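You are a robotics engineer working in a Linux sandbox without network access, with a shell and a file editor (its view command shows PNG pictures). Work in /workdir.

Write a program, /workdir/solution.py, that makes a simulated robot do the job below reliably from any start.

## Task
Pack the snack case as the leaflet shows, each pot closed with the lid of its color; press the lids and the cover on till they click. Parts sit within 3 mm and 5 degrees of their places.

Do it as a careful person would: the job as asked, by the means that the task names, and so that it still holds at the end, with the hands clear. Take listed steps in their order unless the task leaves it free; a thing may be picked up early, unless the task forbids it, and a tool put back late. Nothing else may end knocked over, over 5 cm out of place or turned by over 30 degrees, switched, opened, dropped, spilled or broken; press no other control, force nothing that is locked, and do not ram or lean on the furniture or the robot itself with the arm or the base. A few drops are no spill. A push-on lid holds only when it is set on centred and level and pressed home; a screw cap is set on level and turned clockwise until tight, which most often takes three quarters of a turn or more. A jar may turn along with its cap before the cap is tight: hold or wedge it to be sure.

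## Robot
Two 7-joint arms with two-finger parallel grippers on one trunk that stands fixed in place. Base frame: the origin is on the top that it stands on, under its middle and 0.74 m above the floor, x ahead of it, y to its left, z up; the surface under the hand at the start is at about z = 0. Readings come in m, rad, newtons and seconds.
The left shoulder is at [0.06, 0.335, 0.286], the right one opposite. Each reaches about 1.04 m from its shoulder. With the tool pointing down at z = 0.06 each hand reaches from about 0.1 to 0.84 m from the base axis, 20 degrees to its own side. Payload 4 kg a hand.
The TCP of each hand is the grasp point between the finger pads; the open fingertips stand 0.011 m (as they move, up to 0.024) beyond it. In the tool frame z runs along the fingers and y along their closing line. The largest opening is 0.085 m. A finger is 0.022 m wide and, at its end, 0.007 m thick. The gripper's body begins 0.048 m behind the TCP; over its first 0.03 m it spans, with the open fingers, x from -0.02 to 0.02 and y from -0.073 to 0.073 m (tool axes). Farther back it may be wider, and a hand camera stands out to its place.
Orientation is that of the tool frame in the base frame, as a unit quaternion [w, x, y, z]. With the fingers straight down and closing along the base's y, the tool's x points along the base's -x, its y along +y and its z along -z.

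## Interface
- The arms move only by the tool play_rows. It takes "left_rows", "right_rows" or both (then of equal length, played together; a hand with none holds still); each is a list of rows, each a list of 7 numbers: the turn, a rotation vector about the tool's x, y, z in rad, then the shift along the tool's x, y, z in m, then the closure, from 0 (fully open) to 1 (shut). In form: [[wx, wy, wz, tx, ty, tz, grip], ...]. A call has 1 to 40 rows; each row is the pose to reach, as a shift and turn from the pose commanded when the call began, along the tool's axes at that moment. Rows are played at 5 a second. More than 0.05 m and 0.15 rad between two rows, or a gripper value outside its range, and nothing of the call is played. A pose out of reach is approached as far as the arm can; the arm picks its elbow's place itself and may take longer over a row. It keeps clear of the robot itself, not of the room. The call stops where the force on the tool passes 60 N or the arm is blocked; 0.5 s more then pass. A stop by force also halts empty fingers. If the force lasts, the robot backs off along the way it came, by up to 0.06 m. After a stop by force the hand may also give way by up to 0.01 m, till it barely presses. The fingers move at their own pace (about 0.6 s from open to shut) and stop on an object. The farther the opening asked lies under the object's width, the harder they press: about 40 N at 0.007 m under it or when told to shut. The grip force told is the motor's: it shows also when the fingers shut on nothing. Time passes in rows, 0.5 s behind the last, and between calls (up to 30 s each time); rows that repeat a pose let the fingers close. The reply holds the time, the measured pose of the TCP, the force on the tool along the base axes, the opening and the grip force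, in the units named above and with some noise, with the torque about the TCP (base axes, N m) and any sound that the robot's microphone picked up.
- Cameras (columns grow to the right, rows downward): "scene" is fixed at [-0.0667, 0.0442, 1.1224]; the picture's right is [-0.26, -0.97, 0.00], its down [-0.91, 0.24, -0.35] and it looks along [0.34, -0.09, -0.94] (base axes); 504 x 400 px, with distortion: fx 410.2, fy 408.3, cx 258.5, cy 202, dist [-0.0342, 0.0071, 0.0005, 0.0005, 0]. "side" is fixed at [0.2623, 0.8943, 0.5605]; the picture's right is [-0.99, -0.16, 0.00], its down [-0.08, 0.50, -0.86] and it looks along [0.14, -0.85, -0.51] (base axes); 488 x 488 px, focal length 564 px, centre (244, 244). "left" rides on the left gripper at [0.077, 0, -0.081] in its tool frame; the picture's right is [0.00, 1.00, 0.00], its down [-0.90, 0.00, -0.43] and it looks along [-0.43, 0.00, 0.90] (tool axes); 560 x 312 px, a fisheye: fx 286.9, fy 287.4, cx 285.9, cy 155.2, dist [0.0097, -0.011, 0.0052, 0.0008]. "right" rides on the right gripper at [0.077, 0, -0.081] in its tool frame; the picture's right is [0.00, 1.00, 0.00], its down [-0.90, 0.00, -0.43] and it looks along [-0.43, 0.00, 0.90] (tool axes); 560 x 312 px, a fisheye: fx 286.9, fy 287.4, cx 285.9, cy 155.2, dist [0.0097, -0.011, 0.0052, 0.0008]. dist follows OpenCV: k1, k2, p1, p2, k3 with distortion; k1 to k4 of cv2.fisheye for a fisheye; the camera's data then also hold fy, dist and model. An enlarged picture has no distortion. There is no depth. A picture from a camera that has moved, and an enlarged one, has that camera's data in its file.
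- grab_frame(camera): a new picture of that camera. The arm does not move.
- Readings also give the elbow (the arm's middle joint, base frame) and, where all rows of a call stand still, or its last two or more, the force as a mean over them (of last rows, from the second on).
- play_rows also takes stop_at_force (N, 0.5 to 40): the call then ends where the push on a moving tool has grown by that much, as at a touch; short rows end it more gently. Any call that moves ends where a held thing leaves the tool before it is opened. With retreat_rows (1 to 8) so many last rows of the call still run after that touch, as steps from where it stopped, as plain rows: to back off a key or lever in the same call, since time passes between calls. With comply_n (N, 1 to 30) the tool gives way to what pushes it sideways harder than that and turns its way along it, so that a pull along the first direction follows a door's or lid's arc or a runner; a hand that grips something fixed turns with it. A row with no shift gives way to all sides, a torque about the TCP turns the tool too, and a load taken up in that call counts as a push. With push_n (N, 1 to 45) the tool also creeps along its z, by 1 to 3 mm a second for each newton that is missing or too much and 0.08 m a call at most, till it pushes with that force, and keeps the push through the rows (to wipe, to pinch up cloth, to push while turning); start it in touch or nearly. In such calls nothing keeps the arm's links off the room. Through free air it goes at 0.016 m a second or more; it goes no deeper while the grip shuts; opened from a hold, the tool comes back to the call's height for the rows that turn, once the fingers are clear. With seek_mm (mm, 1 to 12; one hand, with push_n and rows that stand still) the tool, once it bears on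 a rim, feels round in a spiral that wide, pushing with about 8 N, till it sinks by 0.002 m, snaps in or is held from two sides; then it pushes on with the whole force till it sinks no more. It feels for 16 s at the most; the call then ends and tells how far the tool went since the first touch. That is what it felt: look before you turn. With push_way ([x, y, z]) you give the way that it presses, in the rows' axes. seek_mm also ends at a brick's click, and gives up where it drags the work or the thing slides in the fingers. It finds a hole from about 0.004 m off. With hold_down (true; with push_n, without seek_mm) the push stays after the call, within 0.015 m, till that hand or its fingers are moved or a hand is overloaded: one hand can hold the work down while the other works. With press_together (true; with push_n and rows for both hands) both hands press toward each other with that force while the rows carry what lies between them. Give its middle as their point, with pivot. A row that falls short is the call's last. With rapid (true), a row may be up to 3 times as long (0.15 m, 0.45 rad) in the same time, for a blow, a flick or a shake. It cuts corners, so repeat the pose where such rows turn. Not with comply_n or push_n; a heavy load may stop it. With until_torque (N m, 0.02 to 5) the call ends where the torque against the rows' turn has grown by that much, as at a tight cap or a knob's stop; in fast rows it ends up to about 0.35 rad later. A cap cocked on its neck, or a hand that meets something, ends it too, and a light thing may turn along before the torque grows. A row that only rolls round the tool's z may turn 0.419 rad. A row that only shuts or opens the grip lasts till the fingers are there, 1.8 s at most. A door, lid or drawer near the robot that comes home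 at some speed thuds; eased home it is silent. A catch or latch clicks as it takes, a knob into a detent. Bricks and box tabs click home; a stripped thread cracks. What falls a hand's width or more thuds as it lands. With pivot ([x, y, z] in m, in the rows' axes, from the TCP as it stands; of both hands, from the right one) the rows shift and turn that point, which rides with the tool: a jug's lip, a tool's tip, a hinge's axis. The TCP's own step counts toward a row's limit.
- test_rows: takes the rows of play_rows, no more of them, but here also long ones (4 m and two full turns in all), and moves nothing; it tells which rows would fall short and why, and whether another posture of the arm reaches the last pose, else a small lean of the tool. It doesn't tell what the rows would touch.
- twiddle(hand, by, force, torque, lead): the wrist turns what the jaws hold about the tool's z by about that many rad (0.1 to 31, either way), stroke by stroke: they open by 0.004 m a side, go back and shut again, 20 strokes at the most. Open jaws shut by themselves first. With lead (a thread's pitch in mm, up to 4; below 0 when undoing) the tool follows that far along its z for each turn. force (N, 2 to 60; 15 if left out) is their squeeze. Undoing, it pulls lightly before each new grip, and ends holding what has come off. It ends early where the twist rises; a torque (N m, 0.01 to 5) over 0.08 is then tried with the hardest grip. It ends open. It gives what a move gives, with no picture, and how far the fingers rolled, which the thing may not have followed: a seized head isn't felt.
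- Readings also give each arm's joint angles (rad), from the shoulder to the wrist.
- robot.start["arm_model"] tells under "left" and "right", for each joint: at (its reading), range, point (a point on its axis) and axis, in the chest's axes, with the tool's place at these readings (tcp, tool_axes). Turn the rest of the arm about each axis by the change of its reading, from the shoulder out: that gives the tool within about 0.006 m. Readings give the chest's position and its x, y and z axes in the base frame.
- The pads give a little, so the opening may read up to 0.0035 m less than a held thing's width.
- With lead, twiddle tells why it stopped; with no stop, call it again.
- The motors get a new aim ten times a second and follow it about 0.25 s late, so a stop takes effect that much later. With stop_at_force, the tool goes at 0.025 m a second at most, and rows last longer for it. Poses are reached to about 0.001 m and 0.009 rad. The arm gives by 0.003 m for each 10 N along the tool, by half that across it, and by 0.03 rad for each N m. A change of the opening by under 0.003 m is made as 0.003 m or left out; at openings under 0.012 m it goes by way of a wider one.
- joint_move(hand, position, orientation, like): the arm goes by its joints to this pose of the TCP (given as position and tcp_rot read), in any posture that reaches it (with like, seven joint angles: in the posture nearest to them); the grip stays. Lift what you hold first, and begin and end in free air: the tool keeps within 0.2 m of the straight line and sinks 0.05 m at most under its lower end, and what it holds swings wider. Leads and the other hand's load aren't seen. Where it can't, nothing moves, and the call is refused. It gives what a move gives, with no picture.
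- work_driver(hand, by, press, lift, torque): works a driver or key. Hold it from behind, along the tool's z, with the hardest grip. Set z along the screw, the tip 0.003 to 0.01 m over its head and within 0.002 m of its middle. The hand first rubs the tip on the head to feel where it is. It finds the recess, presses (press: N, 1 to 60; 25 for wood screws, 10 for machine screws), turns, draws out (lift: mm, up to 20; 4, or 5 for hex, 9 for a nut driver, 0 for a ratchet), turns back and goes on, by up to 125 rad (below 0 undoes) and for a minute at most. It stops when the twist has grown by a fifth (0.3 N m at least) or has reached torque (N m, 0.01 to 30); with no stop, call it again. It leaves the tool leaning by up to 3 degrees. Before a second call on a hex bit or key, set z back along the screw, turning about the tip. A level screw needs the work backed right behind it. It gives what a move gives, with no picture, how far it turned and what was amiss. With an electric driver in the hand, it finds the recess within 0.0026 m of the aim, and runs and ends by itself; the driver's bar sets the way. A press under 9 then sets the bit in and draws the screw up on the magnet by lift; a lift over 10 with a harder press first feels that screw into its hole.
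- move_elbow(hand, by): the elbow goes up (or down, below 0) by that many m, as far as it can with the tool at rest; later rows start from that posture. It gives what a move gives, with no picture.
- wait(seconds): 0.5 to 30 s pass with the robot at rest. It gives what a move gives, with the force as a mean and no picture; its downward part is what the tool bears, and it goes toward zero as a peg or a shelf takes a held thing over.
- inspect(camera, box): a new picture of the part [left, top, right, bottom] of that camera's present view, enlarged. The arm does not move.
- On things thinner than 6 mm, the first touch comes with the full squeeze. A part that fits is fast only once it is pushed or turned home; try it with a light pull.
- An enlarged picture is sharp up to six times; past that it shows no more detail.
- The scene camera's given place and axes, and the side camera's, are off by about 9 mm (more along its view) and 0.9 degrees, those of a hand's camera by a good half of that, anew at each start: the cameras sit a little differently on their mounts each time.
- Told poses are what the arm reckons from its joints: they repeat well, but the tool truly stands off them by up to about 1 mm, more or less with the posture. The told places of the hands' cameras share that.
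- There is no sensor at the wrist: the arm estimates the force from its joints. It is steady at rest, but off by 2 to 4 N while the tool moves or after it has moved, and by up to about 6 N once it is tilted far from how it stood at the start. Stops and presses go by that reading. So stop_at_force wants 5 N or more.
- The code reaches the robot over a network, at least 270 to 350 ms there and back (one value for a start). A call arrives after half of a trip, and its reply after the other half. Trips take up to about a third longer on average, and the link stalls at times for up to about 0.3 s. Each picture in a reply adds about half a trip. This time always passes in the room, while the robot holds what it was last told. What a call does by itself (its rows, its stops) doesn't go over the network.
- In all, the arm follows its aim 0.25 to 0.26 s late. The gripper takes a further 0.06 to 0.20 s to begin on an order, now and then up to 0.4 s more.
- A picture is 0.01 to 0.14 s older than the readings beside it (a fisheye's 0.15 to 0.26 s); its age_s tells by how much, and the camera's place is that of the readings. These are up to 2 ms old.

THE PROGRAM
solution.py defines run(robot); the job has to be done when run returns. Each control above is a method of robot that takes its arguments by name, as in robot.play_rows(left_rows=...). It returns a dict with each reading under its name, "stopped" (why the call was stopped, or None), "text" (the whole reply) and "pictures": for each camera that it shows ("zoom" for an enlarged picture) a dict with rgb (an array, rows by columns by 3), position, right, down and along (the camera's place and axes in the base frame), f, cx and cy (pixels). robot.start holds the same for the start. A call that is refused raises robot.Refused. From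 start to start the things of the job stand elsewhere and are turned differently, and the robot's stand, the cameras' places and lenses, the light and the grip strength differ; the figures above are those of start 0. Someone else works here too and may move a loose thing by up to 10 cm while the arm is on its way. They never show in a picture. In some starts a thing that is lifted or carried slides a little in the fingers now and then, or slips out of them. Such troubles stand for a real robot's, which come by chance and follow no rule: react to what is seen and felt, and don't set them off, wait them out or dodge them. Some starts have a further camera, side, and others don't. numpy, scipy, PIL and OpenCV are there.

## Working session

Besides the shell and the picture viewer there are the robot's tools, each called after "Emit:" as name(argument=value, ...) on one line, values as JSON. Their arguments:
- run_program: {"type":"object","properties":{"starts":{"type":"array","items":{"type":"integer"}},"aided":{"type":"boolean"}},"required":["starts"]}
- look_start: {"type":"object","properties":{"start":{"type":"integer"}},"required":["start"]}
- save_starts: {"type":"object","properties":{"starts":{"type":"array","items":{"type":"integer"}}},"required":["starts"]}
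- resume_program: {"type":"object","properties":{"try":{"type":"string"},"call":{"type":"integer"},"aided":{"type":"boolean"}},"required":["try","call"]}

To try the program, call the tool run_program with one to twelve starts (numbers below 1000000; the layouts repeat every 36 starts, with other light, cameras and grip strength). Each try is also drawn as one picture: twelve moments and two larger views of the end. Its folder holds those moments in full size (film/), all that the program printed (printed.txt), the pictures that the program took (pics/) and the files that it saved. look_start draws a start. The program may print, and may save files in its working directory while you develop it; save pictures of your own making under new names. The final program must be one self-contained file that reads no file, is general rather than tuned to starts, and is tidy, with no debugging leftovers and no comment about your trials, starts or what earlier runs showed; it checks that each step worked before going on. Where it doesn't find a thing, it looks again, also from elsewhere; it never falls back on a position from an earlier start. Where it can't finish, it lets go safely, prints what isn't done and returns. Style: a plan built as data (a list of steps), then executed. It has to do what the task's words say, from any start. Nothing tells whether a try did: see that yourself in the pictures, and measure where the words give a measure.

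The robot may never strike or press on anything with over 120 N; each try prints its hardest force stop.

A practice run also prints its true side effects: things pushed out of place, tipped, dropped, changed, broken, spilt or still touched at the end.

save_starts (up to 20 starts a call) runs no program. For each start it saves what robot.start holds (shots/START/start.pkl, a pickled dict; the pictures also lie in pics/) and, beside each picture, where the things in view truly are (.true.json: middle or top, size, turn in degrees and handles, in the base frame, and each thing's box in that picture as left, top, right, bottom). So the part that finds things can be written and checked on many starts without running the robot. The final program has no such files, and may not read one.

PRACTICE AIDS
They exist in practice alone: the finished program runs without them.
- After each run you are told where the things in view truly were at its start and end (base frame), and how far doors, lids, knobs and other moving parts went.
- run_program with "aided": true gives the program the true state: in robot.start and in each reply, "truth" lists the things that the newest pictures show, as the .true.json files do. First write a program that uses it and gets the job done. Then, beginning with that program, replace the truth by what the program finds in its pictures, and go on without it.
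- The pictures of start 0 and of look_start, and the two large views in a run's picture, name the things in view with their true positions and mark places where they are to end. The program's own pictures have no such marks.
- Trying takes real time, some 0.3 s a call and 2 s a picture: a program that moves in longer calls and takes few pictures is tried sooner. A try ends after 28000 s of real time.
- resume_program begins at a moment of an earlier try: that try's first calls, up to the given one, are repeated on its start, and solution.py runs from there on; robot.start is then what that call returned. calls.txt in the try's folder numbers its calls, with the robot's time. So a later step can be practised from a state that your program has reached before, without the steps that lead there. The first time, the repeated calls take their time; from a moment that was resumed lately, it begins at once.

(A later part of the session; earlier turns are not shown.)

```bash
cd /workdir && cat src/c_arm.py src/d_grasp.py
```

```text
# ---------------------------------------------------------------------------------
# Clearance and reach
# ---------------------------------------------------------------------------------

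FULL_OPENING = 0.085
PAD_HALF_WIDTH = 0.011
UPPER_ARM, FOREARM, WRIST_TO_TCP = 0.4208, 0.3143, 0.3095
SHOULDERS = {"left": np.array([0.06, 0.335, 0.286]), "right": np.array([0.06, -0.335, 0.286])}


def prism(x=0.0, y=0.0, half=(0.0, 0.0), radius=0.0, top=0.0, slope=0.0):
    """An upright solid with rounded corners; its top may rise along its y."""
    return [x, y, 0.0, *half, radius, top, slope]


# The post in the middle, and the feet of the arms with the margin that the robot keeps from them.
ROBOT_SOLIDS = [prism(radius=0.045, top=0.05), prism(-0.008, 0, (0.082, 0.020), 0.004, 0.106),
                prism(-0.06, 0, (0.06, 0.0), 0.018, 0.33),
                *(prism(*shoulder[:2], radius=0.068, top=0.35) for shoulder in SHOULDERS.values())]


def solids_of(thing, where):
    """The prisms that a thing fills, in the base frame."""
    half_x, half_y, height = thing.size[0] / 2, thing.size[1] / 2, thing.size[2]
    if thing.kind in ("case", "tray"):
        wall = 0.0015 if thing.kind == "case" else 0.003
        solids = [prism(0, side * (half_y - wall), (half_x, wall), top=height) for side in (-1, 1)]
        solids += [prism(side * (half_x - wall), 0, (wall, half_y), top=height) for side in (-1, 1)]
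    elif thing.kind == "leaflet":
        solids = [prism(half=(half_x, half_y), top=height / 2 + 0.004, slope=height / half_y / 2),
                  prism(0, half_y + 0.5, (2.0, 0.5), top=2.0)]
    elif thing.kind == "cover":
        solids = [prism(half=(half_x, half_y), top=height - HANDLE[2]),
                  prism(half=(HANDLE[0] / 2, HANDLE[1] / 2), top=height)]
    elif thing.kind in ("pot", "lid"):
        solids = [prism(radius=half_x, top=height)]
    else:
        solids = [prism(half=(half_x, half_y), top=height)]
    solids = np.array(solids)
    level = upright(where[:3, 3], yaw_of(where))
    solids[:, :2] = apply(level, solids[:, :3])[:, :2]
    solids[:, 2] = yaw_of(where)
    solids[:, 6] += where[2, 3]
    return solids


def clearance(balls, tools, solids):
    """For each tool pose, the least gap between its balls (x, y, z, radius) and the solids."""
    points = apply(np.asarray(tools), balls[:, :3])
    gaps = np.full(len(points), 1.0)
    low, high = points.min((0, 1)) - 0.08, points.max((0, 1)) + 0.08
    for x, y, yaw, half_x, half_y, radius, top, slope in solids:
        span = math.hypot(half_x, half_y) + radius
        if not (low[0] - span < x < high[0] + span and low[1] - span < y < high[1] + span):
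            continue
        dx, dy = points[..., 0] - x, points[..., 1] - y
        along = dx * math.cos(yaw) + dy * math.sin(yaw)
        across = dy * math.cos(yaw) - dx * math.sin(yaw)
        out_x, out_y = np.abs(along) - half_x, np.abs(across) - half_y
        beside = (np.hypot(np.maximum(out_x, 0), np.maximum(out_y, 0))
                  + np.minimum(np.maximum(out_x, out_y), 0) - radius)
        above = (points[..., 2] - top - slope * across) / math.hypot(1, slope)
        gap = np.maximum(beside, above) if slope else np.where(
            (beside > 0) & (above > 0), np.hypot(beside, above), np.maximum(beside, above))
        gaps = np.minimum(gaps, (gap - balls[:, 3]).min(-1))
    return gaps


def tip_reach(opening):
    """How far the fingertips stand beyond the TCP; they swing on a four-bar linkage."""
    return math.sqrt(0.0575 ** 2 - (0.037 - (FULL_OPENING - opening) / 2) ** 2) - 0.033


def hand_balls(opening):
    """Balls (x, y, z, radius in the tool frame) that trace the outside of a hand."""
    inner, tip = opening / 2, tip_reach(opening)
    finger = [(inner + 0.002, tip - 0.002, 0.009), (inner + 0.005, tip - 0.002, 0.009),
              (inner + 0.005, tip - 0.012, 0.009), (inner + 0.005, tip - 0.024, 0.009),
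              (inner + 0.005, tip - 0.035, 0.009), (inner + 0.011, tip - 0.009, 0.005),
              (inner + 0.011, tip - 0.022, 0.005), (inner + 0.011, tip - 0.035, 0.005)]
    finger += [(inner + out, tip - 0.033 - out / 2, 0.012) for out in np.arange(0.014, 0.03, 0.003)]
    finger += [(y, z, 0.011) for y, z in np.linspace((inner + 0.03, tip - 0.052), (0.066, -0.072), 5)]
    balls = [(along * x, side * y, z, 0.002)
             for y, z, x in finger for side in (-1, 1) for along in (-1, -0.5, 0, 0.5, 1)]
    balls += [(0, side * 0.018, z, 0.022) for side in (-1, 0, 1) for z in (-0.068, -0.085)]
    balls += [(0, 0, -z, 0.044) for z in np.arange(0.125, 0.3, 0.035)] + [(0, 0, -WRIST_TO_TCP, 0.06)]
    balls += [(-0.042, 0, -0.09, 0.022), (-0.042, 0, -0.11, 0.022), (0.078, 0, -0.095, 0.026)]
    balls += [(0.058, y, -0.15, 0.028) for y in (-0.025, 0, 0.025)]
    return np.array(balls)


def load_balls(thing, grip):
    """Balls that trace the underside of a thing held with the pose `grip` in the tool frame."""
    counts = [max(2, round(side / 0.015)) for side in thing.size[:2]]
    grid = itertools.product(*[np.linspace(-side / 2, side / 2, count)
                               for side, count in zip(thing.size, counts)], [0.0])
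    points = apply(grip, np.array(list(grid)))
    return np.c_[points, np.full(len(points), 0.002)]


def posture(hand, tools):
    """The reach to spare, and the twist of the camera from facing the elbow, with the elbow up."""
    tools = np.asarray(tools)
    pointing = tools[:, :3, 2]
    wrist = tools[:, :3, 3] - WRIST_TO_TCP * pointing - SHOULDERS[hand]
    span = np.linalg.norm(wrist, axis=1)
    line = unit(wrist)
    ahead = (UPPER_ARM ** 2 - FOREARM ** 2 + span ** 2) / (2 * span)
    rise = np.sqrt(np.maximum(UPPER_ARM ** 2 - ahead ** 2, 0))
    elbow = ahead[:, None] * line + rise[:, None] * unit(UP - line[:, 2:] * line)
    forearm = unit(wrist - elbow)
    aligned = np.sum(forearm * pointing, axis=1)
    back = unit(aligned[:, None] * pointing - forearm)
    twist = np.arctan2(np.sum(back * tools[:, :3, 1], axis=1), np.sum(back * tools[:, :3, 0], axis=1))
    bend = np.arccos(np.clip(aligned, -1, 1))
    outward = -np.sum(back[:, :2] * unit(wrist[:, :2]), axis=1)
    elbow_out = np.sum(elbow[:, :2] * unit(wrist[:, :2]), axis=1)
    spare = np.min([span - 0.248, 0.728 - span, np.linalg.norm(wrist[:, :2], axis=1) - 0.12,
                    elbow_out - 0.03, (bend - 0.25) / 4, (2.0 - bend) / 4, outward / 4], axis=0)
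    return spare, twist % (2 * math.pi)


# ---------------------------------------------------------------------------------
# Moving the arms
# ---------------------------------------------------------------------------------

DEAD_TWIST = 0.12    # the last joint's ends lie this near to a twist of 0 and of a full turn
TRAVEL_GAP = 0.008
ZOOM_BOX = [146, 0, 426, 280]


class Arm:
    """One arm: its readings, and checked moves of its tool."""

    def __init__(self, robot, hand):
        self.robot, self.hand = robot, hand
        self.reply = robot.start
        self.aim = self.tool
        self.opening = min(self.width, FULL_OPENING)
        self.load = None
        self.grip = None
        self.clicks = 0
        self.camera = inverse(self.tool) @ camera_pose(robot.start["pictures"][hand])
        self.mount = np.eye(4)      # how far the camera sits off its told place
        self.gains = np.ones(3)
        side = 1 if hand == "left" else -1
        self.rest = tool_pose((0.25, side * 0.68, 0.25), -side * math.pi / 2)

    def read(self, name):
        return self.reply[f"{self.hand}_{name}"]

    @property
    def tool(self):
        w, x, y, z = self.read("tcp_rot")
        return pose(self.read("position"), Rotation.from_quat([x, y, z, w]).as_rotvec())

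    @property
    def width(self):
        return self.read("grip_width")

    @property
    def twist(self):
        """The twist as `posture` has it, on the turn that the last joint is on."""
        joint = self.read("joint angles")[6]
        rough = math.pi - joint if self.hand == "left" else math.pi + joint
        return rough + wrap(posture(self.hand, [self.tool])[1][0] - rough)

    @property
    def held(self):
        """Where the load is."""
        return self.tool @ self.grip

    def holds(self):
        """Whether the load still keeps the fingers apart."""
        return self.opening + 0.0015 < self.width < grip_width(self.load) + 0.003

    def picture(self, zoom=False):
        """A picture from the hand's camera, its place made to agree with the tool's reading."""
        if zoom:
            picture = self.robot.inspect(camera=self.hand, box=ZOOM_BOX)["pictures"]["zoom"]
        else:
            picture = self.robot.grab_frame(camera=self.hand)["pictures"][self.hand]
        told = camera_pose(picture) @ inverse(self.camera)
        return {**picture, "position": picture["position"] + (self.tool - told)[:3, 3]}

    def look(self, zoom=False):
        return View(self.picture(zoom), self.mount, self.gains, finger_blocks(self.tool, self.width))

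    def solids(self):
        """The room that the other arm has to leave to this hand, its forearm and its load."""
        tcp, camera, wrist = apply(self.tool, [(0, 0, 0), self.camera[:3, 3], (0, 0, -WRIST_TO_TCP)])
        spots = [(tcp, 0.085), (camera, 0.055)]
        spots += [(spot, 0.08) for spot in np.linspace(wrist, self.read("elbow"), 4)[:3]]
        solids = [prism(*spot[:2], radius=radius, top=1.0) for spot, radius in spots]
        return solids if self.load is None else np.vstack([solids, solids_of(self.load, self.held)])

    def rows(self, tools):
        """Tool poses as rows, with the turn running on past half a circle."""
        closure = float(np.clip(1 - self.opening / FULL_OPENING, 0, 1))
        rows, last = [], np.zeros(3)
        for relative in inverse(self.aim) @ np.asarray(tools):
            turn = turn_of(relative)
            last = min(turn, turn - 2 * math.pi * unit(turn), key=lambda way: np.linalg.norm(way - last))
            rows.append([*last.tolist(), *relative[:3, 3].tolist(), closure])
        return {f"{self.hand}_rows": rows}

    def play(self, tools, **options):
        """Play tool poses as rows, 40 to a call; tells whether all of them were played."""
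        for first in range(0, len(tools), 40):
            part = tools[first:first + 40]
            self.reply = self.robot.play_rows(**self.rows(part), **options)
            self.aim = self.tool
            self.clicks += "snap" in self.reply["text"]
            if self.reply["stopped"] or "out of reach" in self.reply["text"]:
                return False
            error = inverse(self.tool) @ part[-1]
            if np.linalg.norm(error[:3, 3]) < 0.002 and "push_n" not in options:
                self.aim = self.tool @ pose(error[:3, 3] / 2, turn_of(error) / 2)
        return True

    def can_follow(self, path):
        """Ask the robot whether it could follow a path from where it is."""
        rows = paced([self.tool, *path], 0.06, 0.35)
        picks = np.unique(np.linspace(0, len(rows) - 1, 40).round().astype(int))
        try:
            reply = self.robot.test_rows(**self.rows([rows[index] for index in picks]))
        except self.robot.Refused:
            return False
        return "fall short" not in reply["text"]

    def routes(self, start, twist, goal, solids, balls):
        """Clear paths in reach, the shortest first, each with the twist that it ends on."""
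        (yaw, lean), (goal_yaw, goal_lean) = tool_angles(start), tool_angles(goal)
        end_twist = posture(self.hand, [goal])[1][0]
        heading = [math.atan2(*(apply(end, [[0, 0, -WRIST_TO_TCP]])[0] - SHOULDERS[self.hand])[1::-1])
                   for end in (start, goal)]
        rough = end_twist - twist + heading[1] - heading[0]
        turn = rough + wrap(goal_yaw - yaw - rough)
        chord = goal[:3, 3] - start[:3, 3]
        aside = unit(np.cross(chord, UP)) if distance(start, goal) > 0.01 else np.array([1.0, 0, 0])
        top = max(start[2, 3], goal[2, 3])
        shapes = sorted(itertools.product((0, 0.05, 0.11, 0.18), (0, 0.06, -0.06, 0.13, -0.13, 0.22, -0.22)),
                        key=lambda shape: 2 * shape[0] + abs(shape[1]))
        need = min(TRAVEL_GAP, clearance(balls, [start, goal], solids).min() - 0.001)
        least = min(0.0, posture(self.hand, [start])[0][0] - 0.002)
        for (lift, bulge), level in itertools.product(shapes, (False, True)):
            if lift and not level:
                continue
            ends = [end[:3, 3] + level * UP * (top + lift - end[2, 3]) for end in (start, goal)]
            path = [tool_pose(ends[0] + share * (ends[1] - ends[0]) + aside * bulge * math.sin(math.pi * share),
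                              yaw + share * turn, lean + share * (goal_lean - lean))
                    for share in np.linspace(0, 1, 21)] + [goal]
            spare, twists = posture(self.hand, [start, *path])
            twists = np.unwrap(twists)
            twists += twist - twists[0]
            inside = max(math.pi - DEAD_TWIST, abs(twist - math.pi) + 0.1)
            if (spare.min() >= least and np.abs(twists - math.pi).max() <= inside
                    and clearance(balls, path, solids).min() >= need):
                yield path, twists[-1]

    def balls(self):
        balls = hand_balls(max(self.opening, self.width))
        return balls if self.load is None else np.vstack([balls, load_balls(self.load, self.grip)])

    def route(self, goal, solids, then=()):
        """A path to the goal that the robot confirms, with the poses `then` after it; or None."""
        for path, _ in itertools.islice(self.routes(self.tool, self.twist, goal, solids, self.balls()), 4):
            if self.can_follow([*path, *then]):
                return path
        return None

    def follow(self, path):
        step, turn = (0.045, 0.14) if self.load is None else (0.03, 0.12)
        if not self.play(paced([self.tool, *path], step, turn, eased=True) + [path[-1]]):
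            raise Setback(f"the {self.hand} arm was held up on its way")

    def travel(self, goal, solids):
        path = self.route(goal, solids)
        if path is None:
            raise Setback(f"the {self.hand} arm has no clear way")
        self.follow(path)

    def glide(self, goal, step=0.02, **options):
        """Go straight to the goal; tells whether the tool got there."""
        return self.play(paced([self.tool, goal], step, 0.1), **options)

    def settle(self, goal):
        """Take up what the joints left of the way to the goal."""
        for _ in range(3):
            if same_pose(self.tool, goal, 0.0004, 0.004):
                break
            self.play(paced([self.tool, goal], 0.01, 0.05) + [goal])

    def set_opening(self, opening):
        self.opening = opening
        self.play([self.tool] * 2)


def paced(path, step, turn, eased=False):
    """Rows along a path that lie at most `step` and `turn` apart."""
    path = np.asarray(path)
    turns = Rotation.from_matrix(np.swapaxes(path[:-1, :3, :3], 1, 2) @ path[1:, :3, :3]).as_rotvec()
    shifts = np.diff(path[:, :3, 3], axis=0)
    efforts = np.maximum(np.linalg.norm(shifts, axis=1) / step, np.linalg.norm(turns, axis=1) / turn)
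    marks = np.r_[0, np.cumsum(efforts + 1e-9)]
    paces = np.ones(math.ceil(marks[-1]))
    if eased:
        paces = np.r_[0.3, 0.7, paces[1:], 0.7, 0.3]
    rows = []
    for mark in np.cumsum(paces) / paces.sum() * marks[-1]:
        leg = min(np.searchsorted(marks, mark) - 1, len(shifts) - 1)
        share = (mark - marks[leg]) / (marks[leg + 1] - marks[leg])
        rows.append(shifted(path[leg] @ pose(turn=turns[leg] * share), shifts[leg] * share))
    return rows


# ---------------------------------------------------------------------------------
# Choosing a grip
# ---------------------------------------------------------------------------------

HOVER = 0.075        # a hand looks at a thing from this far over its grip
LEANS = np.radians(np.arange(-35, 50, 5))
AWKWARD = 6.0        # a grasp that costs more serves only to set a thing aside


@dataclass(frozen=True)
class Style:
    """How a kind of thing is handled."""
    depths: dict        # heights of the fingertips over its underside, each with a cost
    gaps: tuple         # open on each side of it: to take it; to leave it, or where room is short
    squeeze: float      # opening asked under its width
    lean_cost: float
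    carry: float        # height of its underside on the way
    clear: float        # this far over its seat, it touches nothing
    watched: bool = False   # the other hand's camera has to see it in the fingers


STYLES = {
    "divider": Style({0.018: 0, 0.022: 0.4}, (0.008, 0.005), 0.008, 1.0, 0.095, 0.056, watched=True),
    "pot": Style({0.012: 0, 0.015: 0.4, 0.018: 0.8, 0.022: 1.2}, (0.004, 0.002), 0.008, 4.0, 0.074, 0.006),
    "lid": Style({0.0015: 0, 0.0077: 2.0}, (0.004, 0.002), 0.008, 8.0, 0.095, 0.012),
    "pack": Style({0.004: 0, 0.007: 0.4, 0.010: 0.8, 0.013: 1.2, 0.016: 1.6}, (0.004, 0.002), 0.007, 4.0, 0.074, 0.006),
    "cover": Style({0.014: 0}, (0.008, 0.005), 0.008, 8.0, 0.090, 0.015, watched=True),
}
BRITTLE_SQUEEZE = 0.0055


@dataclass
class Grasp:
    hand: str
    grip: np.ndarray    # the thing's pose in the tool frame
    seat: np.ndarray    # the pose that the thing is to be brought to; None to set it aside
    cost: float


def grip_width(thing):
    return HANDLE[1] if thing.kind == "cover" else thing.size[1]


def grip_shapes(thing):
    """The ways to hold a thing: its poses in the tool frame, each with a cost."""
    style, width = STYLES[thing.kind], grip_width(thing)
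    yaws = np.arange(24) * math.pi / 12 if thing.kind in ("pot", "lid") else (0, math.pi)
    shifts = {0.0: 0.0}
    if thing.kind == "divider":
        shifts = {shift: 15 * abs(shift) for shift in np.arange(-6, 7) * 0.01}
    for yaw, lean, shift, depth in itertools.product(yaws, LEANS, shifts, style.depths):
        overlap = thing.size[2] - depth
        if overlap < 0.007 and (lean or thing.kind != "lid"):
            continue
        low_corner = (math.copysign(PAD_HALF_WIDTH, -lean) if lean else 0, 0, tip_reach(width))
        bite = min(PAD_HALF_WIDTH * math.cos(lean), 0.3 * overlap / max(abs(math.tan(lean)), 1e-9))
        corner_x = math.copysign(bite, lean) if lean else 0
        tool = upright((shift, 0, depth), yaw) @ tool_pose((corner_x, 0, 0), 0, lean) @ pose(-np.array(low_corner))
        yield inverse(tool), style.lean_cost * abs(lean) + 0.5 * (lean < 0) + shifts[shift] + style.depths[depth]


def ease(hand, tools, balls, solids):
    """What it costs a hand to work at these poses; infinite where it cannot."""
    tools = np.asarray(tools)
    spare, twist = posture(hand, tools)
    spare = np.minimum(spare, posture(hand, shifted(tools, UP * HOVER))[0])
    from_end = math.pi - np.abs(twist - math.pi)
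    costs = np.full(len(tools), np.inf)
    able = (spare > 0.003) & (from_end > DEAD_TWIST + 0.08)
    if able.any():
        gap = clearance(balls, tools[able], solids)
        body_gap = clearance(balls, tools[able], ROBOT_SOLIDS)
        cost = (400 * np.maximum(0.004 - gap, 0) + 20 * np.maximum(0.02 - gap, 0)
                + 60 * np.maximum(0.025 - body_gap, 0) + 30 * np.maximum(0.025 - spare[able], 0)
                + np.maximum(0.7 - from_end[able], 0))
        costs[able] = np.where((gap > 0.0005) & (body_gap > 0.003), cost, np.inf)
    return costs


def grasps(thing, where, seats, solids, gap):
    """All ways for either hand to bring a thing to one of the seats, or just to take it; the best first."""
    grips, shape_costs = map(np.array, zip(*grip_shapes(thing)))
    width = grip_width(thing)
    taking, leaving = (hand_balls(width + 2 * room) for room in (gap, STYLES[thing.kind].gaps[1]))
    taking = np.vstack([taking, hand_balls(width + 0.001)])
    found = []
    for hand in SHOULDERS:
        costs = shape_costs + ease(hand, where @ inverse(grips), taking, solids)
        able = np.flatnonzero(np.isfinite(costs))
        if not seats:
            found += [Grasp(hand, grips[index], None, costs[index]) for index in able]
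        elif len(able):
            setting = np.array([ease(hand, seat @ inverse(grips[able]), leaving, solids) + cost
                                for seat, cost in seats])
            found += [Grasp(hand, grips[index], seats[best][0], costs[index] + cost)
                      for index, best, cost in zip(able, setting.argmin(0), setting.min(0)) if np.isfinite(cost)]
    return sorted(found, key=lambda grasp: grasp.cost)


def equal_seats(thing, seat):
    """The poses that count as a seat, each with a cost."""
    if thing.kind in ("pot", "lid"):
        return [(seat @ upright((0, 0, 0), turn), 0.0) for turn in np.arange(24) * math.pi / 12]
    return [(seat, 0.0), (seat @ upright((0, 0, 0), math.pi), 0.3 * (thing.kind == "pack"))]
```

```bash
cd /workdir && cat src/e_scene.py src/f_job.py
```

```text
# ---------------------------------------------------------------------------------
# Knowing where things are
# ---------------------------------------------------------------------------------

LOOKOUTS = [(0.36, 0.58), (0.43, 0.35), (0.38, 0.10)]     # of the left hand; the right one's are mirrored
SEARCH_SPOTS = [(x, side * y) for x, y in ((0.4, 0.0), (0.2, 0.15), (0.4, 0.3), (0.15, 0.45), (0.6, 0.4), (0.35, 0.6))
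                for side in (1, -1)]
SEEN, FOUND = 0.18, 0.24    # least scores of a thing where it is expected, and of one that turns up
SOLID = prism(radius=2.0, top=0.08)     # stands for all low things that are not found yet


def is_round(thing):
    return thing.kind in SECTIONS


class Scene:
    """The two arms, and where their cameras have seen the things."""

    def __init__(self, robot):
        self.arms = [Arm(robot, hand) for hand in SHOULDERS]
        self.world = {}
        self.missing = {}   # things that are gone, with the places where they were last

    def other(self, arm):
        return self.arms[arm is self.arms[0]]

    def solids(self, *but):
        return np.vstack([solids_of(thing, where) for thing, where in self.world.items() if thing not in but]
                         or [SOLID])

    def obstacles(self, arm):
        """All that an arm has to keep clear of on its way."""
        return np.vstack([self.solids(), ROBOT_SOLIDS, self.other(arm).solids()])

    def contents(self):
        """The things in and on the case, with their poses in its frame."""
        case = self.world[CASE]
        return {thing: inverse(case) @ where for thing, where in self.world.items()
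                if thing.kind in STYLES and outside(CASE, case, where[None, :3, 3])[0] < 0}

    def move_case(self, where):
        self.world.update({thing: where @ place for thing, place in self.contents().items()})
        self.world[CASE] = where

    def park(self, arm):
        """Bring an arm out of the way; the other one goes first if it bars the way."""
        if distance(arm.tool, arm.rest) > 0.02:
            other = self.other(arm)
            if not other.load and not arm.route(arm.rest, self.obstacles(arm)):
                other.travel(other.rest, self.obstacles(other))
            arm.travel(arm.rest, self.obstacles(arm))

    def lose(self, thing):
        self.missing[thing] = self.world[thing] if thing is CASE else self.world.pop(thing)
        raise Setback(f"the {thing.name} is not where it was")

    def go_to_best(self, arm, tools, costs, above=0.0):
        """Bring a hand to, or over, the easiest of some tool poses; returns that pose or None."""
        solids = self.obstacles(arm)
        costs = costs + ease(arm.hand, tools, hand_balls(max(arm.opening, arm.width)), solids)
        for tool in tools[np.argsort(costs)[:min(8, np.isfinite(costs).sum())]]:
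            path = arm.route(shifted(tool, UP * above), solids, then=[tool])
            if path:
                arm.follow(path)
                return tool
        return None

    def aim_camera(self, arm, target, span, leans, heading_cost):
        """Bring a hand's camera to look at a point from `span` away; tells whether it got there."""
        sight = unit(arm.camera[:3, 2] - 0.1 * arm.camera[:3, 1])
        lens = pose(-arm.camera[:3, 3] - span * sight)
        angles = list(itertools.product(np.arange(24) * math.pi / 12, leans))
        tools = np.array([tool_pose(target, yaw, lean) @ lens for yaw, lean in angles])
        costs = 2 * np.linalg.norm(tools[:, :3, 3] - SHOULDERS[arm.hand], axis=1)
        if not arm.load:
            arm.opening = FULL_OPENING
        return self.go_to_best(arm, tools, costs + [heading_cost(yaw) for yaw, _ in angles]) is not None

    def look_over(self, spot, span=0.3, leans=(-0.15, 0.05), shun=()):
        """A view on a place by the hand on its side, from none of the headings to shun; or None."""
        def heading_cost(yaw):
            return sum(4 * math.exp(-(wrap(yaw - heading) / 0.8) ** 2) for heading in shun)

        for arm in self.arms[::1 if spot[1] > 0 else -1]:
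            self.park(self.other(arm))
            if self.aim_camera(arm, (*spot[:2], 0.02), span, leans, heading_cost):
                return arm.look()
        return None

    def survey(self):
        """Look the table over with both hands, calibrate their cameras and find all things."""
        self.park(self.arms[1])
        views = []
        for arm in self.arms:
            views += self.calibrated(arm, self.sweep(arm))
            self.park(arm)
        self.move_case(fit(CASE, views, self.world[CASE], (0.004, 0.004, 0, 0, 0, 0.02)).where)
        self.find_leaflet(views)
        for thing in [*DIVIDERS, *TRAYS[::-1], COVER, *SMALL_THINGS]:
            if not self.spot(thing, views) and thing.kind != "tray":
                self.search(thing, SEARCH_SPOTS, views)

    def sweep(self, arm):
        """Views of a hand's side of the table."""
        side = np.sign(SHOULDERS[arm.hand][1])
        shots = []
        for x, y in LOOKOUTS:
            arm.travel(tool_pose((x, side * y, 0.27), -side * math.pi / 2), self.obstacles(arm))
            shots.append((arm.picture(), finger_blocks(arm.tool, arm.width)))
        arm.gains = white_balance([picture for picture, _ in shots])
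        return [View(picture, arm.mount, arm.gains, blocks) for picture, blocks in shots]

    def calibrated(self, arm, views):
        """The views and four more around the case, with the camera's true seat worked out from them."""
        if CASE not in self.world:
            if not self.spot(CASE, views, least=0.05):
                self.search(CASE, SEARCH_SPOTS, views, least=0.05)
            self.find_leaflet(views)
        middle = self.world[CASE][:3, 3]
        heading = math.atan2(*(middle - SHOULDERS[arm.hand])[1::-1])
        tools = [tool_pose(middle + 0.14 * UP, heading + (quarter + 0.5) * math.pi / 2) for quarter in range(4)]
        for index in np.argsort(posture(arm.hand, tools)[1])[::-1 if arm.twist > math.pi else 1]:
            path = arm.route(tools[index], self.obstacles(arm))
            if path:
                arm.follow(path)
                views = [*views, arm.look()]
        arm.mount, self.world[CASE] = calibrate(views, self.world[CASE])
        if fit(CASE, views, self.world[CASE], (0.001, 0.001, 0, 0, 0, 0)).score < 2 * FOUND:
            raise Setback(f"the {arm.hand} camera's views of the case do not agree")
        return views

    def find_leaflet(self, views):
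        """The leaflet stands behind the case and faces the robot."""
        blocks = blocks_in(self.world, LEAFLET)
        where = upright(self.world[CASE][:3, 3] + (0.28, 0, 0), -math.pi / 2)
        for spread in (0.06, 0.015):
            where = fit(LEAFLET, views, where, (spread, spread, 0, 0, 0, spread), blocks).where
        self.world[LEAFLET] = where

    def spot(self, thing, views, area=True, least=FOUND):
        """Note a thing's place if the views show it."""
        if thing is TRAYS[1]:
            area = np.linalg.norm(MAP - self.world[LONG_DIVIDER][:3, 3], axis=-1) < 0.14
        moved_along = self.contents() if thing is CASE and CASE in self.world else ()
        others = {other: where for other, where in self.world.items() if other not in moved_along}
        found = [one for one in candidates(thing, views, others, area) if one.score > least and one.points > 30]
        if found and thing is CASE and CASE in self.world:
            self.move_case(found[0].where)
        elif found:
            self.world[thing] = found[0].where
        return bool(found)

    def search(self, thing, spots, views=(), least=FOUND, edge_on=()):
        """Look at one spot after the other, from changing sides, till two views or more show a thing."""
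        headings = []
        for spot in spots:
            view = self.look_over(np.array(spot), shun=[*edge_on, *headings[-2:]])
            if view:
                views = [*views, view]
                headings.append(math.atan2(*(np.array(spot) - view.eye[:2])[::-1]))
                if len(views) > 1 and self.spot(thing, views, least=least):
                    return
        raise Setback(f"the {thing.name} is nowhere to be seen")

    def find_missing(self):
        for thing, last in list(self.missing.items()):
            spots = sorted(SEARCH_SPOTS, key=lambda spot: np.linalg.norm(spot - last[:2, 3]))
            edge_on = (yaw_of(last), yaw_of(last) + math.pi) if thing.kind == "divider" else ()
            self.search(thing, [last[:2, 3]] * 3 + spots, edge_on=edge_on)
            del self.missing[thing]

    def free_places(self, near):
        """Places on the table or the snack tray with room around them, the nearest first."""
        spots = MAP[::4, ::4].reshape(-1, 3)
        spots = spots[(np.abs(spots[:, 0] - 0.4) < 0.13) & (np.abs(spots[:, 1]) < 0.6)]
        room = clearance(np.zeros((1, 4)), [pose(spot) for spot in spots], self.solids())
        for thing in self.world.keys() & (CASE, TRAYS[1]):
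            room = np.minimum(room, outside(thing, self.world[thing], spots))
        costs = np.linalg.norm(spots - near, axis=1) + 30 * np.maximum(0.07 - room, 0)
        return [spot + UP * floor_at(self.world, spot) for spot in spots[np.argsort(costs)[:12]]]

    def sight(self, thing, view, reach, blocks=(), turning=1.0):
        """Fit a thing near its known pose."""
        where, turn = self.world[thing], 0 if is_round(thing) else turning * min(0.3, 2 * reach / thing.size[0])
        return refit(thing, view, where, (reach, reach, 0, 0, 0, turn), [*blocks_in(self.world, thing), *blocks])

    def measure(self, thing, view, reach):
        """Renew the pose of a thing that has to be in view."""
        sighting = self.sight(thing, view, reach, turning=0.2 if thing is COVER and reach < 0.01 else 1.0)
        if sighting.score < SEEN:
            self.lose(thing)
        self.world[thing] = sighting.where

    def sight_case(self, view, blocks=(), height_spread=0.0):
        """Where a view shows the case, going also by the dividers in it; or None."""
        riders = [(thing, place) for thing, place in self.contents().items() if thing.kind == "divider"]
        sighting = refit(CASE, view, self.world[CASE], (0.012, 0.012, height_spread, 0, 0, 0.06),
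                         [*blocks_in(self.world), *blocks], riders=riders)
        return sighting.where if sighting.score > FOUND and sighting.points > 50 else None

    def measure_case(self, view, blocks=(), needed=True):
        where = self.sight_case(view, blocks)
        if where is not None:
            self.move_case(where)
        elif needed:
            self.lose(CASE)


# ---------------------------------------------------------------------------------
# Packing
# ---------------------------------------------------------------------------------

TRIES = 8           # of one step
CLOSE = 0.002       # a thing is left this near to its seat
SLACK = 0.0006      # more than that, once it has been set right twice
PUSHES = (15, 25, 35, 45)
LAST_PUSH = 0.016   # the arm's give at some 55 N
SAG = 0.15          # an arm that presses down gives outward by this share of what it gives upward


def stray(thing, where, seat):
    """How far a thing's ends lie from where its seat has them: level, and in height."""
    ends = np.outer((-1, 1), (0 if is_round(thing) else thing.size[0] / 2, 0, 0))
    misses = min((apply(where, ends) - apply(seat, way) for way in (ends, ends[::-1])), key=np.linalg.norm)
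    return np.linalg.norm(misses[:, :2], axis=1).max(), np.abs(misses[:, 2]).max()


def has_slid(thing, view, before, now):
    """Whether a held thing has surely moved; along its ray a camera judges less well."""
    middle = middle_of(thing, before)
    slide, ray = middle_of(thing, now) - middle, unit(middle - view.eye)
    return (np.linalg.norm(np.cross(slide, ray)) > 0.0012 or abs(slide @ ray) > 0.0045
            or tilt_of(inverse(before) @ now) > 0.07)


class Packer(Scene):
    """Carries out the steps of the plan."""

    def __init__(self, robot):
        super().__init__(robot)
        self.closed = set()     # the lids and the cover that have clicked
        self.turn = np.eye(4)   # of the chosen seat from the step's own; None to set the load aside
        self.slack = 0.0
        self.tried = []         # tool poses at which a grasp has come to nothing

    def holder(self):
        return next((arm for arm in self.arms if arm.load), None)

    def seat(self, step):
        return self.world[step.support] @ upright(step.seat, step.turn)

    def in_effect(self, step):
        """A closed pot is known and handled by its lid."""
        lid = LIDS.get(step.thing.colour)
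        if step.thing.kind == "pot" and lid in self.closed:
            return Step(lid, CASE, (*step.seat[:2], FLOOR + LID_SEAT))
        return step

    def sits(self, step):
        if step.thing not in self.world or step.support not in self.world:
            return False
        level, height = stray(step.thing, self.world[step.thing], self.seat(step))
        return level < CLOSE + (0.001 if step.clicks else self.slack) and height < 0.005

    def is_done(self, step):
        return step.thing in self.closed if step.clicks else self.sits(self.in_effect(step))

    def carry_out(self, step):
        """Work at a step till it is seen to be done, whatever state it is in."""
        for attempt in range(TRIES):
            self.slack = SLACK * min(attempt / 2, 1)
            try:
                self.find_missing()
                self.advance(self.in_effect(step))
            except Setback as setback:
                print(f"{step.thing.name}: {setback}")
                self.regroup()
            if self.is_done(step):
                return
        raise Setback(f"the {step.thing.name} would not go into its place")

    def advance(self, step):
        if not self.holder() and not self.sits(step):
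            self.take(step)
        if self.holder() and self.turn is None:
            self.set_aside(self.holder())
        elif self.holder():
            self.put(self.holder(), step)
        if step.clicks and step.thing not in self.closed and self.sits(step):
            self.press(step)

    def regroup(self):
        """After a setback: note what has left the fingers, and raise the hands."""
        for arm in self.arms:
            if arm.load and not arm.holds():
                self.missing[arm.load] = arm.held
                arm.load = None
            if arm.tool[2, 3] < 0.11 and not arm.glide(shifted(arm.tool, UP * (0.12 - arm.tool[2, 3]))):
                arm.glide(shifted(arm.tool, (0.04, 0, 0.04)), stop_at_force=8)     # away from the robot's body

    # Taking

    def choices(self, step):
        """The grasps to try, each with its gap: those that bring a thing to its seat come first."""
        thing, where = step.thing, self.world[step.thing]
        beneath = [other for other in (step.support, POTS.get(thing.colour)) if other and other.kind == "pot"]
        solids, small = self.solids(thing, *beneath), thing in SMALL_THINGS
        for seats, gap in itertools.product([equal_seats(thing, self.seat(step)), []][:1 + small],
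                                            STYLES[thing.kind].gaps):
            fit_for_use = [grasp for grasp in grasps(thing, where, seats, solids, gap)
                           if not (small and seats and grasp.cost > AWKWARD)
                           and not any(same_pose(where @ inverse(grasp.grip), tool, 0.005, 0.3) for tool in self.tried)]
            yield from ((grasp, gap) for grasp in fit_for_use[:20])

    def approach(self, step):
        """Choose a grasp, and bring its hand over the thing."""
        for grasp, gap in self.choices(step):
            arm = next(arm for arm in self.arms if arm.hand == grasp.hand)
            self.park(self.other(arm))
            arm.opening = grip_width(step.thing) + 2 * gap
            tool = self.world[step.thing] @ inverse(grasp.grip)
            path = arm.route(shifted(tool, UP * HOVER), self.obstacles(arm), then=[tool])
            if path:
                self.tried.append(tool)
                arm.follow(path)
                self.tried.pop()
                self.turn = None if grasp.seat is None else inverse(self.seat(step)) @ grasp.seat
                return arm, grasp.grip
        raise Setback("no hand can take it")

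    def take(self, step):
        thing, style = step.thing, STYLES[step.thing.kind]
        planned = self.world[thing]
        arm, grip = self.approach(step)
        self.measure(thing, arm.look(), 0.004 if thing.kind == "divider" else 0.012)
        if stray(thing, self.world[thing], planned)[0] > 0.007:
            raise Setback("it has shifted")
        tool = self.world[thing] @ inverse(grip)
        opening = arm.opening
        if arm.play(paced([arm.tool, shifted(tool, UP * HOVER * 0.8), tool], 0.01, 0.1), stop_at_force=8):
            self.measure(thing, arm.look(), 0.004)
            off = (inverse(arm.tool) @ self.world[thing] - grip)[:3, 3]
            if np.linalg.norm(off) < 0.003:
                arm.set_opening(max(0, grip_width(thing) - (BRITTLE_SQUEEZE if thing is CRACKERS else style.squeeze)))
                arm.load, arm.grip = thing, shifted(grip, off * (1, 0, 1))
        if not (arm.load and arm.holds()):
            self.tried.append(tool)
            arm.load = None
            arm.set_opening(opening)
            arm.glide(shifted(tool, UP * HOVER))
            self.lose(thing)
        del self.world[thing]
        self.move(arm, shifted(arm.tool, UP * (style.carry - arm.held[2, 3])))

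    # Putting

    def move(self, arm, goal, step=0.02, **options):
        """Go straight with a load; tells whether the tool got there."""
        arrived = arm.glide(goal, step, **options)
        if not arm.holds():
            raise Setback("it has slipped out")
        return arrived

    def let_go(self, arm, where):
        """Leave the load at a pose, and raise the hand."""
        thing, arm.load = arm.load, None
        self.world[thing] = where
        arm.set_opening(grip_width(thing) + 2 * STYLES[thing.kind].gaps[1])
        arm.glide(shifted(arm.tool, UP * HOVER))

    def set_aside(self, arm):
        """Set the load down where it can be taken with ease."""
        thing = arm.load
        tools = np.array([upright(spot, yaw) @ inverse(arm.grip) for spot in self.free_places(arm.held[:3, 3])
                          for yaw in np.arange(12) * math.pi / 6])
        tool = self.go_to_best(arm, tools, np.arange(len(tools)) / len(tools), above=0.04)
        if tool is None:
            raise Setback("there is no room to set it down")
        self.move(arm, shifted(tool, -UP * 0.002), 0.004, stop_at_force=6)
        self.let_go(arm, tool @ arm.grip)
        self.measure(thing, arm.look(), 0.015)

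    def over_seat(self, arm, step, height):
        """The tool pose that holds the load so high over its seat."""
        return shifted(self.seat(step) @ self.turn, UP * height) @ inverse(arm.grip)

    def post_watcher(self, arm, step):
        """Set the other hand's camera to see the load from the side."""
        watcher, seat = self.other(arm), self.seat(step)
        for span in (0.32, 0.38):
            if self.aim_camera(watcher, (*seat[:2, 3], 0.065), span, (-0.2, -0.4),
                               lambda yaw: 3 * abs(math.cos(yaw - yaw_of(seat)))):
                return watcher
        raise Setback("the other hand cannot look at it")

    def measure_load(self, arm, step, watcher):
        """Renew the grip and the seat from what the cameras show."""
        thing, held, view = arm.load, arm.held, arm.look()
        high = held[2, 3] > STYLES[thing.kind].carry - 0.01
        if high or watcher:
            self.measure_case(view, blocks_of(thing, held), needed=high)
        if high and step.support is not CASE:
            support = self.sight(step.support, view, 0.008, blocks_of(thing, held))
            if support.score > FOUND and support.points > 40:
                self.world[step.support] = support.where
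        blocks, axes = blocks_in(self.world), arm.tool[:3, :3]
        if watcher:
            own = fit(thing, [view], held, (0, 0.001, 0, 0, 0, 0.006), blocks, axes)
            held = self.watch(arm, watcher, own.where if own.score > SEEN else held)
        else:
            own = refit(thing, view, held, (0.014, 0.002, 0.009, 0, 0.25, 0), blocks, axes)
            held = own.where if own.score > SEEN and has_slid(thing, view, held, own.where) else held
        arm.grip = inverse(arm.tool) @ held

    def watch(self, arm, watcher, held):
        """Where the watcher sees the load, going by the case in the same view."""
        view = watcher.look(zoom=True)
        blocks = [*finger_blocks(arm.tool, arm.width), *body_blocks(arm.tool)]
        case = self.sight_case(view, [*blocks, *blocks_of(arm.load, held)], height_spread=0.001)
        if case is None:
            self.lose(CASE)
        view.camera = self.world[CASE] @ inverse(case) @ view.camera
        blocks += blocks_in(self.world)
        sighting = refit(arm.load, view, held, (0.014, 0, 0.014, 0, 0.28, 0), blocks, arm.tool[:3, :3])
        if sighting.score < SEEN:
            raise Setback("it does not show in the fingers")
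        return sighting.where

    def put(self, arm, step):
        thing, style = step.thing, STYLES[step.thing.kind]
        arm.travel(self.over_seat(arm, step, style.carry - self.seat(step)[2, 3]), self.obstacles(arm))
        watcher = self.post_watcher(arm, step) if style.watched else None
        self.measure_load(arm, step, watcher)
        clicks = arm.clicks
        for _ in range(4):
            self.line_up(arm, step, watcher)
            depth = 0.003 if thing.kind == "divider" else 0.0 if step.clicks else 0.0015
            self.move(arm, self.over_seat(arm, step, -depth), 0.003, stop_at_force=6)
            if arm.clicks > clicks or self.has_settled(arm, step):
                break
            self.move(arm, shifted(arm.tool, UP * max(0.004, self.seat(step)[2, 3] + style.clear - arm.held[2, 3])))
            self.measure_load(arm, step, watcher)
            if thing.kind == "divider" and abs(arm.held[2, 0]) > 0.015:    # the end that was caught is pushed up
                self.turn = self.turn @ pose((-math.copysign(0.0007, arm.held[2, 0]), 0, 0))
        else:
            if thing in SMALL_THINGS:
                self.turn = None
            raise Setback("it does not settle in its seat")
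        height = self.seat(step)[2, 3] + LOOSE * step.clicks
        self.let_go(arm, upright((*arm.held[:2, 3], height), yaw_of(arm.held)))
        if step.clicks and arm.clicks > clicks:
            self.note_click(step)
        self.check(arm, step)

    def line_up(self, arm, step, watcher):
        """Bring the load to just over its seat."""
        style = STYLES[step.thing.kind]
        for _ in range(3):
            height = max(arm.held[2, 3] - self.seat(step)[2, 3], style.clear)
            goal = self.over_seat(arm, step, style.clear)
            path = paced([arm.tool, self.over_seat(arm, step, height), goal], 0.005, 0.05)
            if not arm.play(path + [goal], stop_at_force=6):
                raise Setback("something is in its way")
            arm.settle(goal)
            if not (style.watched or step.clicks):
                return
            self.measure_load(arm, step, watcher)
            level, height = stray(step.thing, arm.held, self.seat(step) @ self.turn)
            if level < 0.0008 and abs(height - style.clear) < 0.0025:
                return

    def has_settled(self, arm, step):
        """Whether the load has come down all the way, and on its seat."""
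        above = arm.held[2, 3] - self.seat(step)[2, 3] - LOOSE * step.clicks
        if step.thing.kind == "divider" and clearance(hand_balls(arm.width), [arm.tool], self.solids())[0] < 0.002:
            return above < 0.028    # the fingers are held up; it slides down its grooves once they open
        if STYLES[step.thing.kind].watched or above > 0.009:
            return above < 0.003
        level = upright((0, 0, 0), tool_angles(arm.tool)[0])[:3, :3]
        sighting = refit(step.thing, arm.look(), shifted(arm.held, -UP * above), (0.014, 0.002, 0, 0, 0, 0),
                         blocks_in(self.world), level)
        if sighting.score < 0.8 * SEEN and sighting.points > 30:
            return False
        arm.grip = inverse(arm.tool) @ sighting.where
        if stray(step.thing, arm.held, self.seat(step))[0] > 0.0025:
            return False
        if not step.clicks:
            arm.settle(self.over_seat(arm, step, 0.0003))
        return True

    def check(self, arm, step):
        """See where a thing has come to rest."""
        thing, view = step.thing, arm.look()
        self.measure_case(view)
        if thing.kind == "divider":
            sighting = fit(thing, [view], self.seat(step), (0, 0.004, 0, 0, 0, 0.02), blocks_in(self.world, thing),
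                           self.seat(step)[:3, :3])
            if sighting.score < SEEN or stray(thing, sighting.where, self.seat(step))[0] > 0.003:
                self.lose(thing)
            self.world[thing] = self.seat(step)
        else:
            self.measure(thing, view, 0.008 if thing is COVER else 0.015)

    # Pressing

    def press(self, step):
        """Press a lid or the cover home with the shut fingers."""
        thing = step.thing
        arm = min(self.arms, key=lambda arm: distance(arm.tool, self.world[thing]))
        top = self.seat(step)[:3, 3] + UP * (thing.size[2] + tip_reach(0))
        top[:2] = self.world[thing][:2, 3]
        yaw, lean = tool_angles(arm.tool)
        tools = [tool_pose(top, yaw, way) for way in (0, lean / 2, lean)]
        tool = next((tool for tool in tools if posture(arm.hand, [tool])[0][0] > 0.003), tools[-1])
        arm.opening = 0.0
        arm.travel(shifted(tool, UP * 0.02), self.obstacles(arm))
        arm.glide(shifted(tool, UP * 0.002), 0.004, stop_at_force=6)
        clicks = arm.clicks
        way = unit(SAG * unit((SHOULDERS[arm.hand] - top) * (1, 1, 0)) - UP)
        for force in PUSHES:
            arm.play([arm.aim] * 5, push_n=force, push_way=(way @ arm.tool[:3, :3]).tolist())
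            if arm.clicks > clicks:
                break
        else:
            arm.glide(shifted(arm.tool, way * LAST_PUSH), 0.002)
        arm.glide(shifted(arm.aim, UP * 0.04))
        arm.opening = 0.06
        arm.glide(shifted(tool, UP * (HOVER - 0.02)))
        if arm.clicks > clicks:
            self.note_click(step)
        self.check(arm, step)
        if arm.clicks == clicks:
            self.take(step)

    def note_click(self, step):
        self.closed.add(step.thing)
        self.world[step.thing] = upright((*self.world[step.thing][:2, 3], self.seat(step)[2, 3]),
                                         yaw_of(self.world[step.thing]))
        if step.support is not CASE:
            del self.world[step.support]

    # Beginning and end

    def review(self, steps):
        """Look at the packed case once more, closely at what seems amiss, and put that right."""
        view = self.look_over(self.world[CASE][:3, 3], leans=(0.35, 0.15))
        for thing in self.contents().keys() & SMALL_THINGS if view else ():
            self.measure_case(view, needed=False)
            sighting = self.sight(thing, view, 0.006)
            if sighting.score < SEEN or stray(thing, sighting.where, self.world[thing])[0] > 0.0025:
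                with contextlib.suppress(Setback):
                    self.look_closely(thing)
        for step in steps:
            self.slack = SLACK
            if not self.is_done(step):
                self.carry_out(step)

    def look_closely(self, thing):
        view = self.look_over(self.world[thing][:3, 3], span=0.2, leans=(0.1, 0.25))
        if view:
            self.measure_case(view, needed=False)
            self.measure(thing, view, 0.015)

    def clear_hands(self):
        """Set down what is still held, and bring both hands away."""
        self.regroup()
        with contextlib.suppress(Setback):
            if self.holder():
                self.set_aside(self.holder())
        arm = self.holder()
        if arm:
            arm.glide(shifted(arm.tool, -UP * arm.held[2, 3]), 0.004, stop_at_force=6)
            self.let_go(arm, arm.held)
        for arm in self.arms:
            with contextlib.suppress(Setback):
                self.park(arm)


def run(robot):
    packer = Packer(robot)
    done = 0
    try:
        packer.survey()
        for step in PLAN:
            if step.thing is COVER:
                packer.review(PLAN[:done])
            packer.carry_out(step)
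            done += 1
    except (Setback, robot.Refused) as trouble:
        print(f"Stopped: {trouble}.")
    packer.clear_hands()
    for step in PLAN[done:]:
        print(f"Not done: the {step.thing.name} is not in its place.")
```

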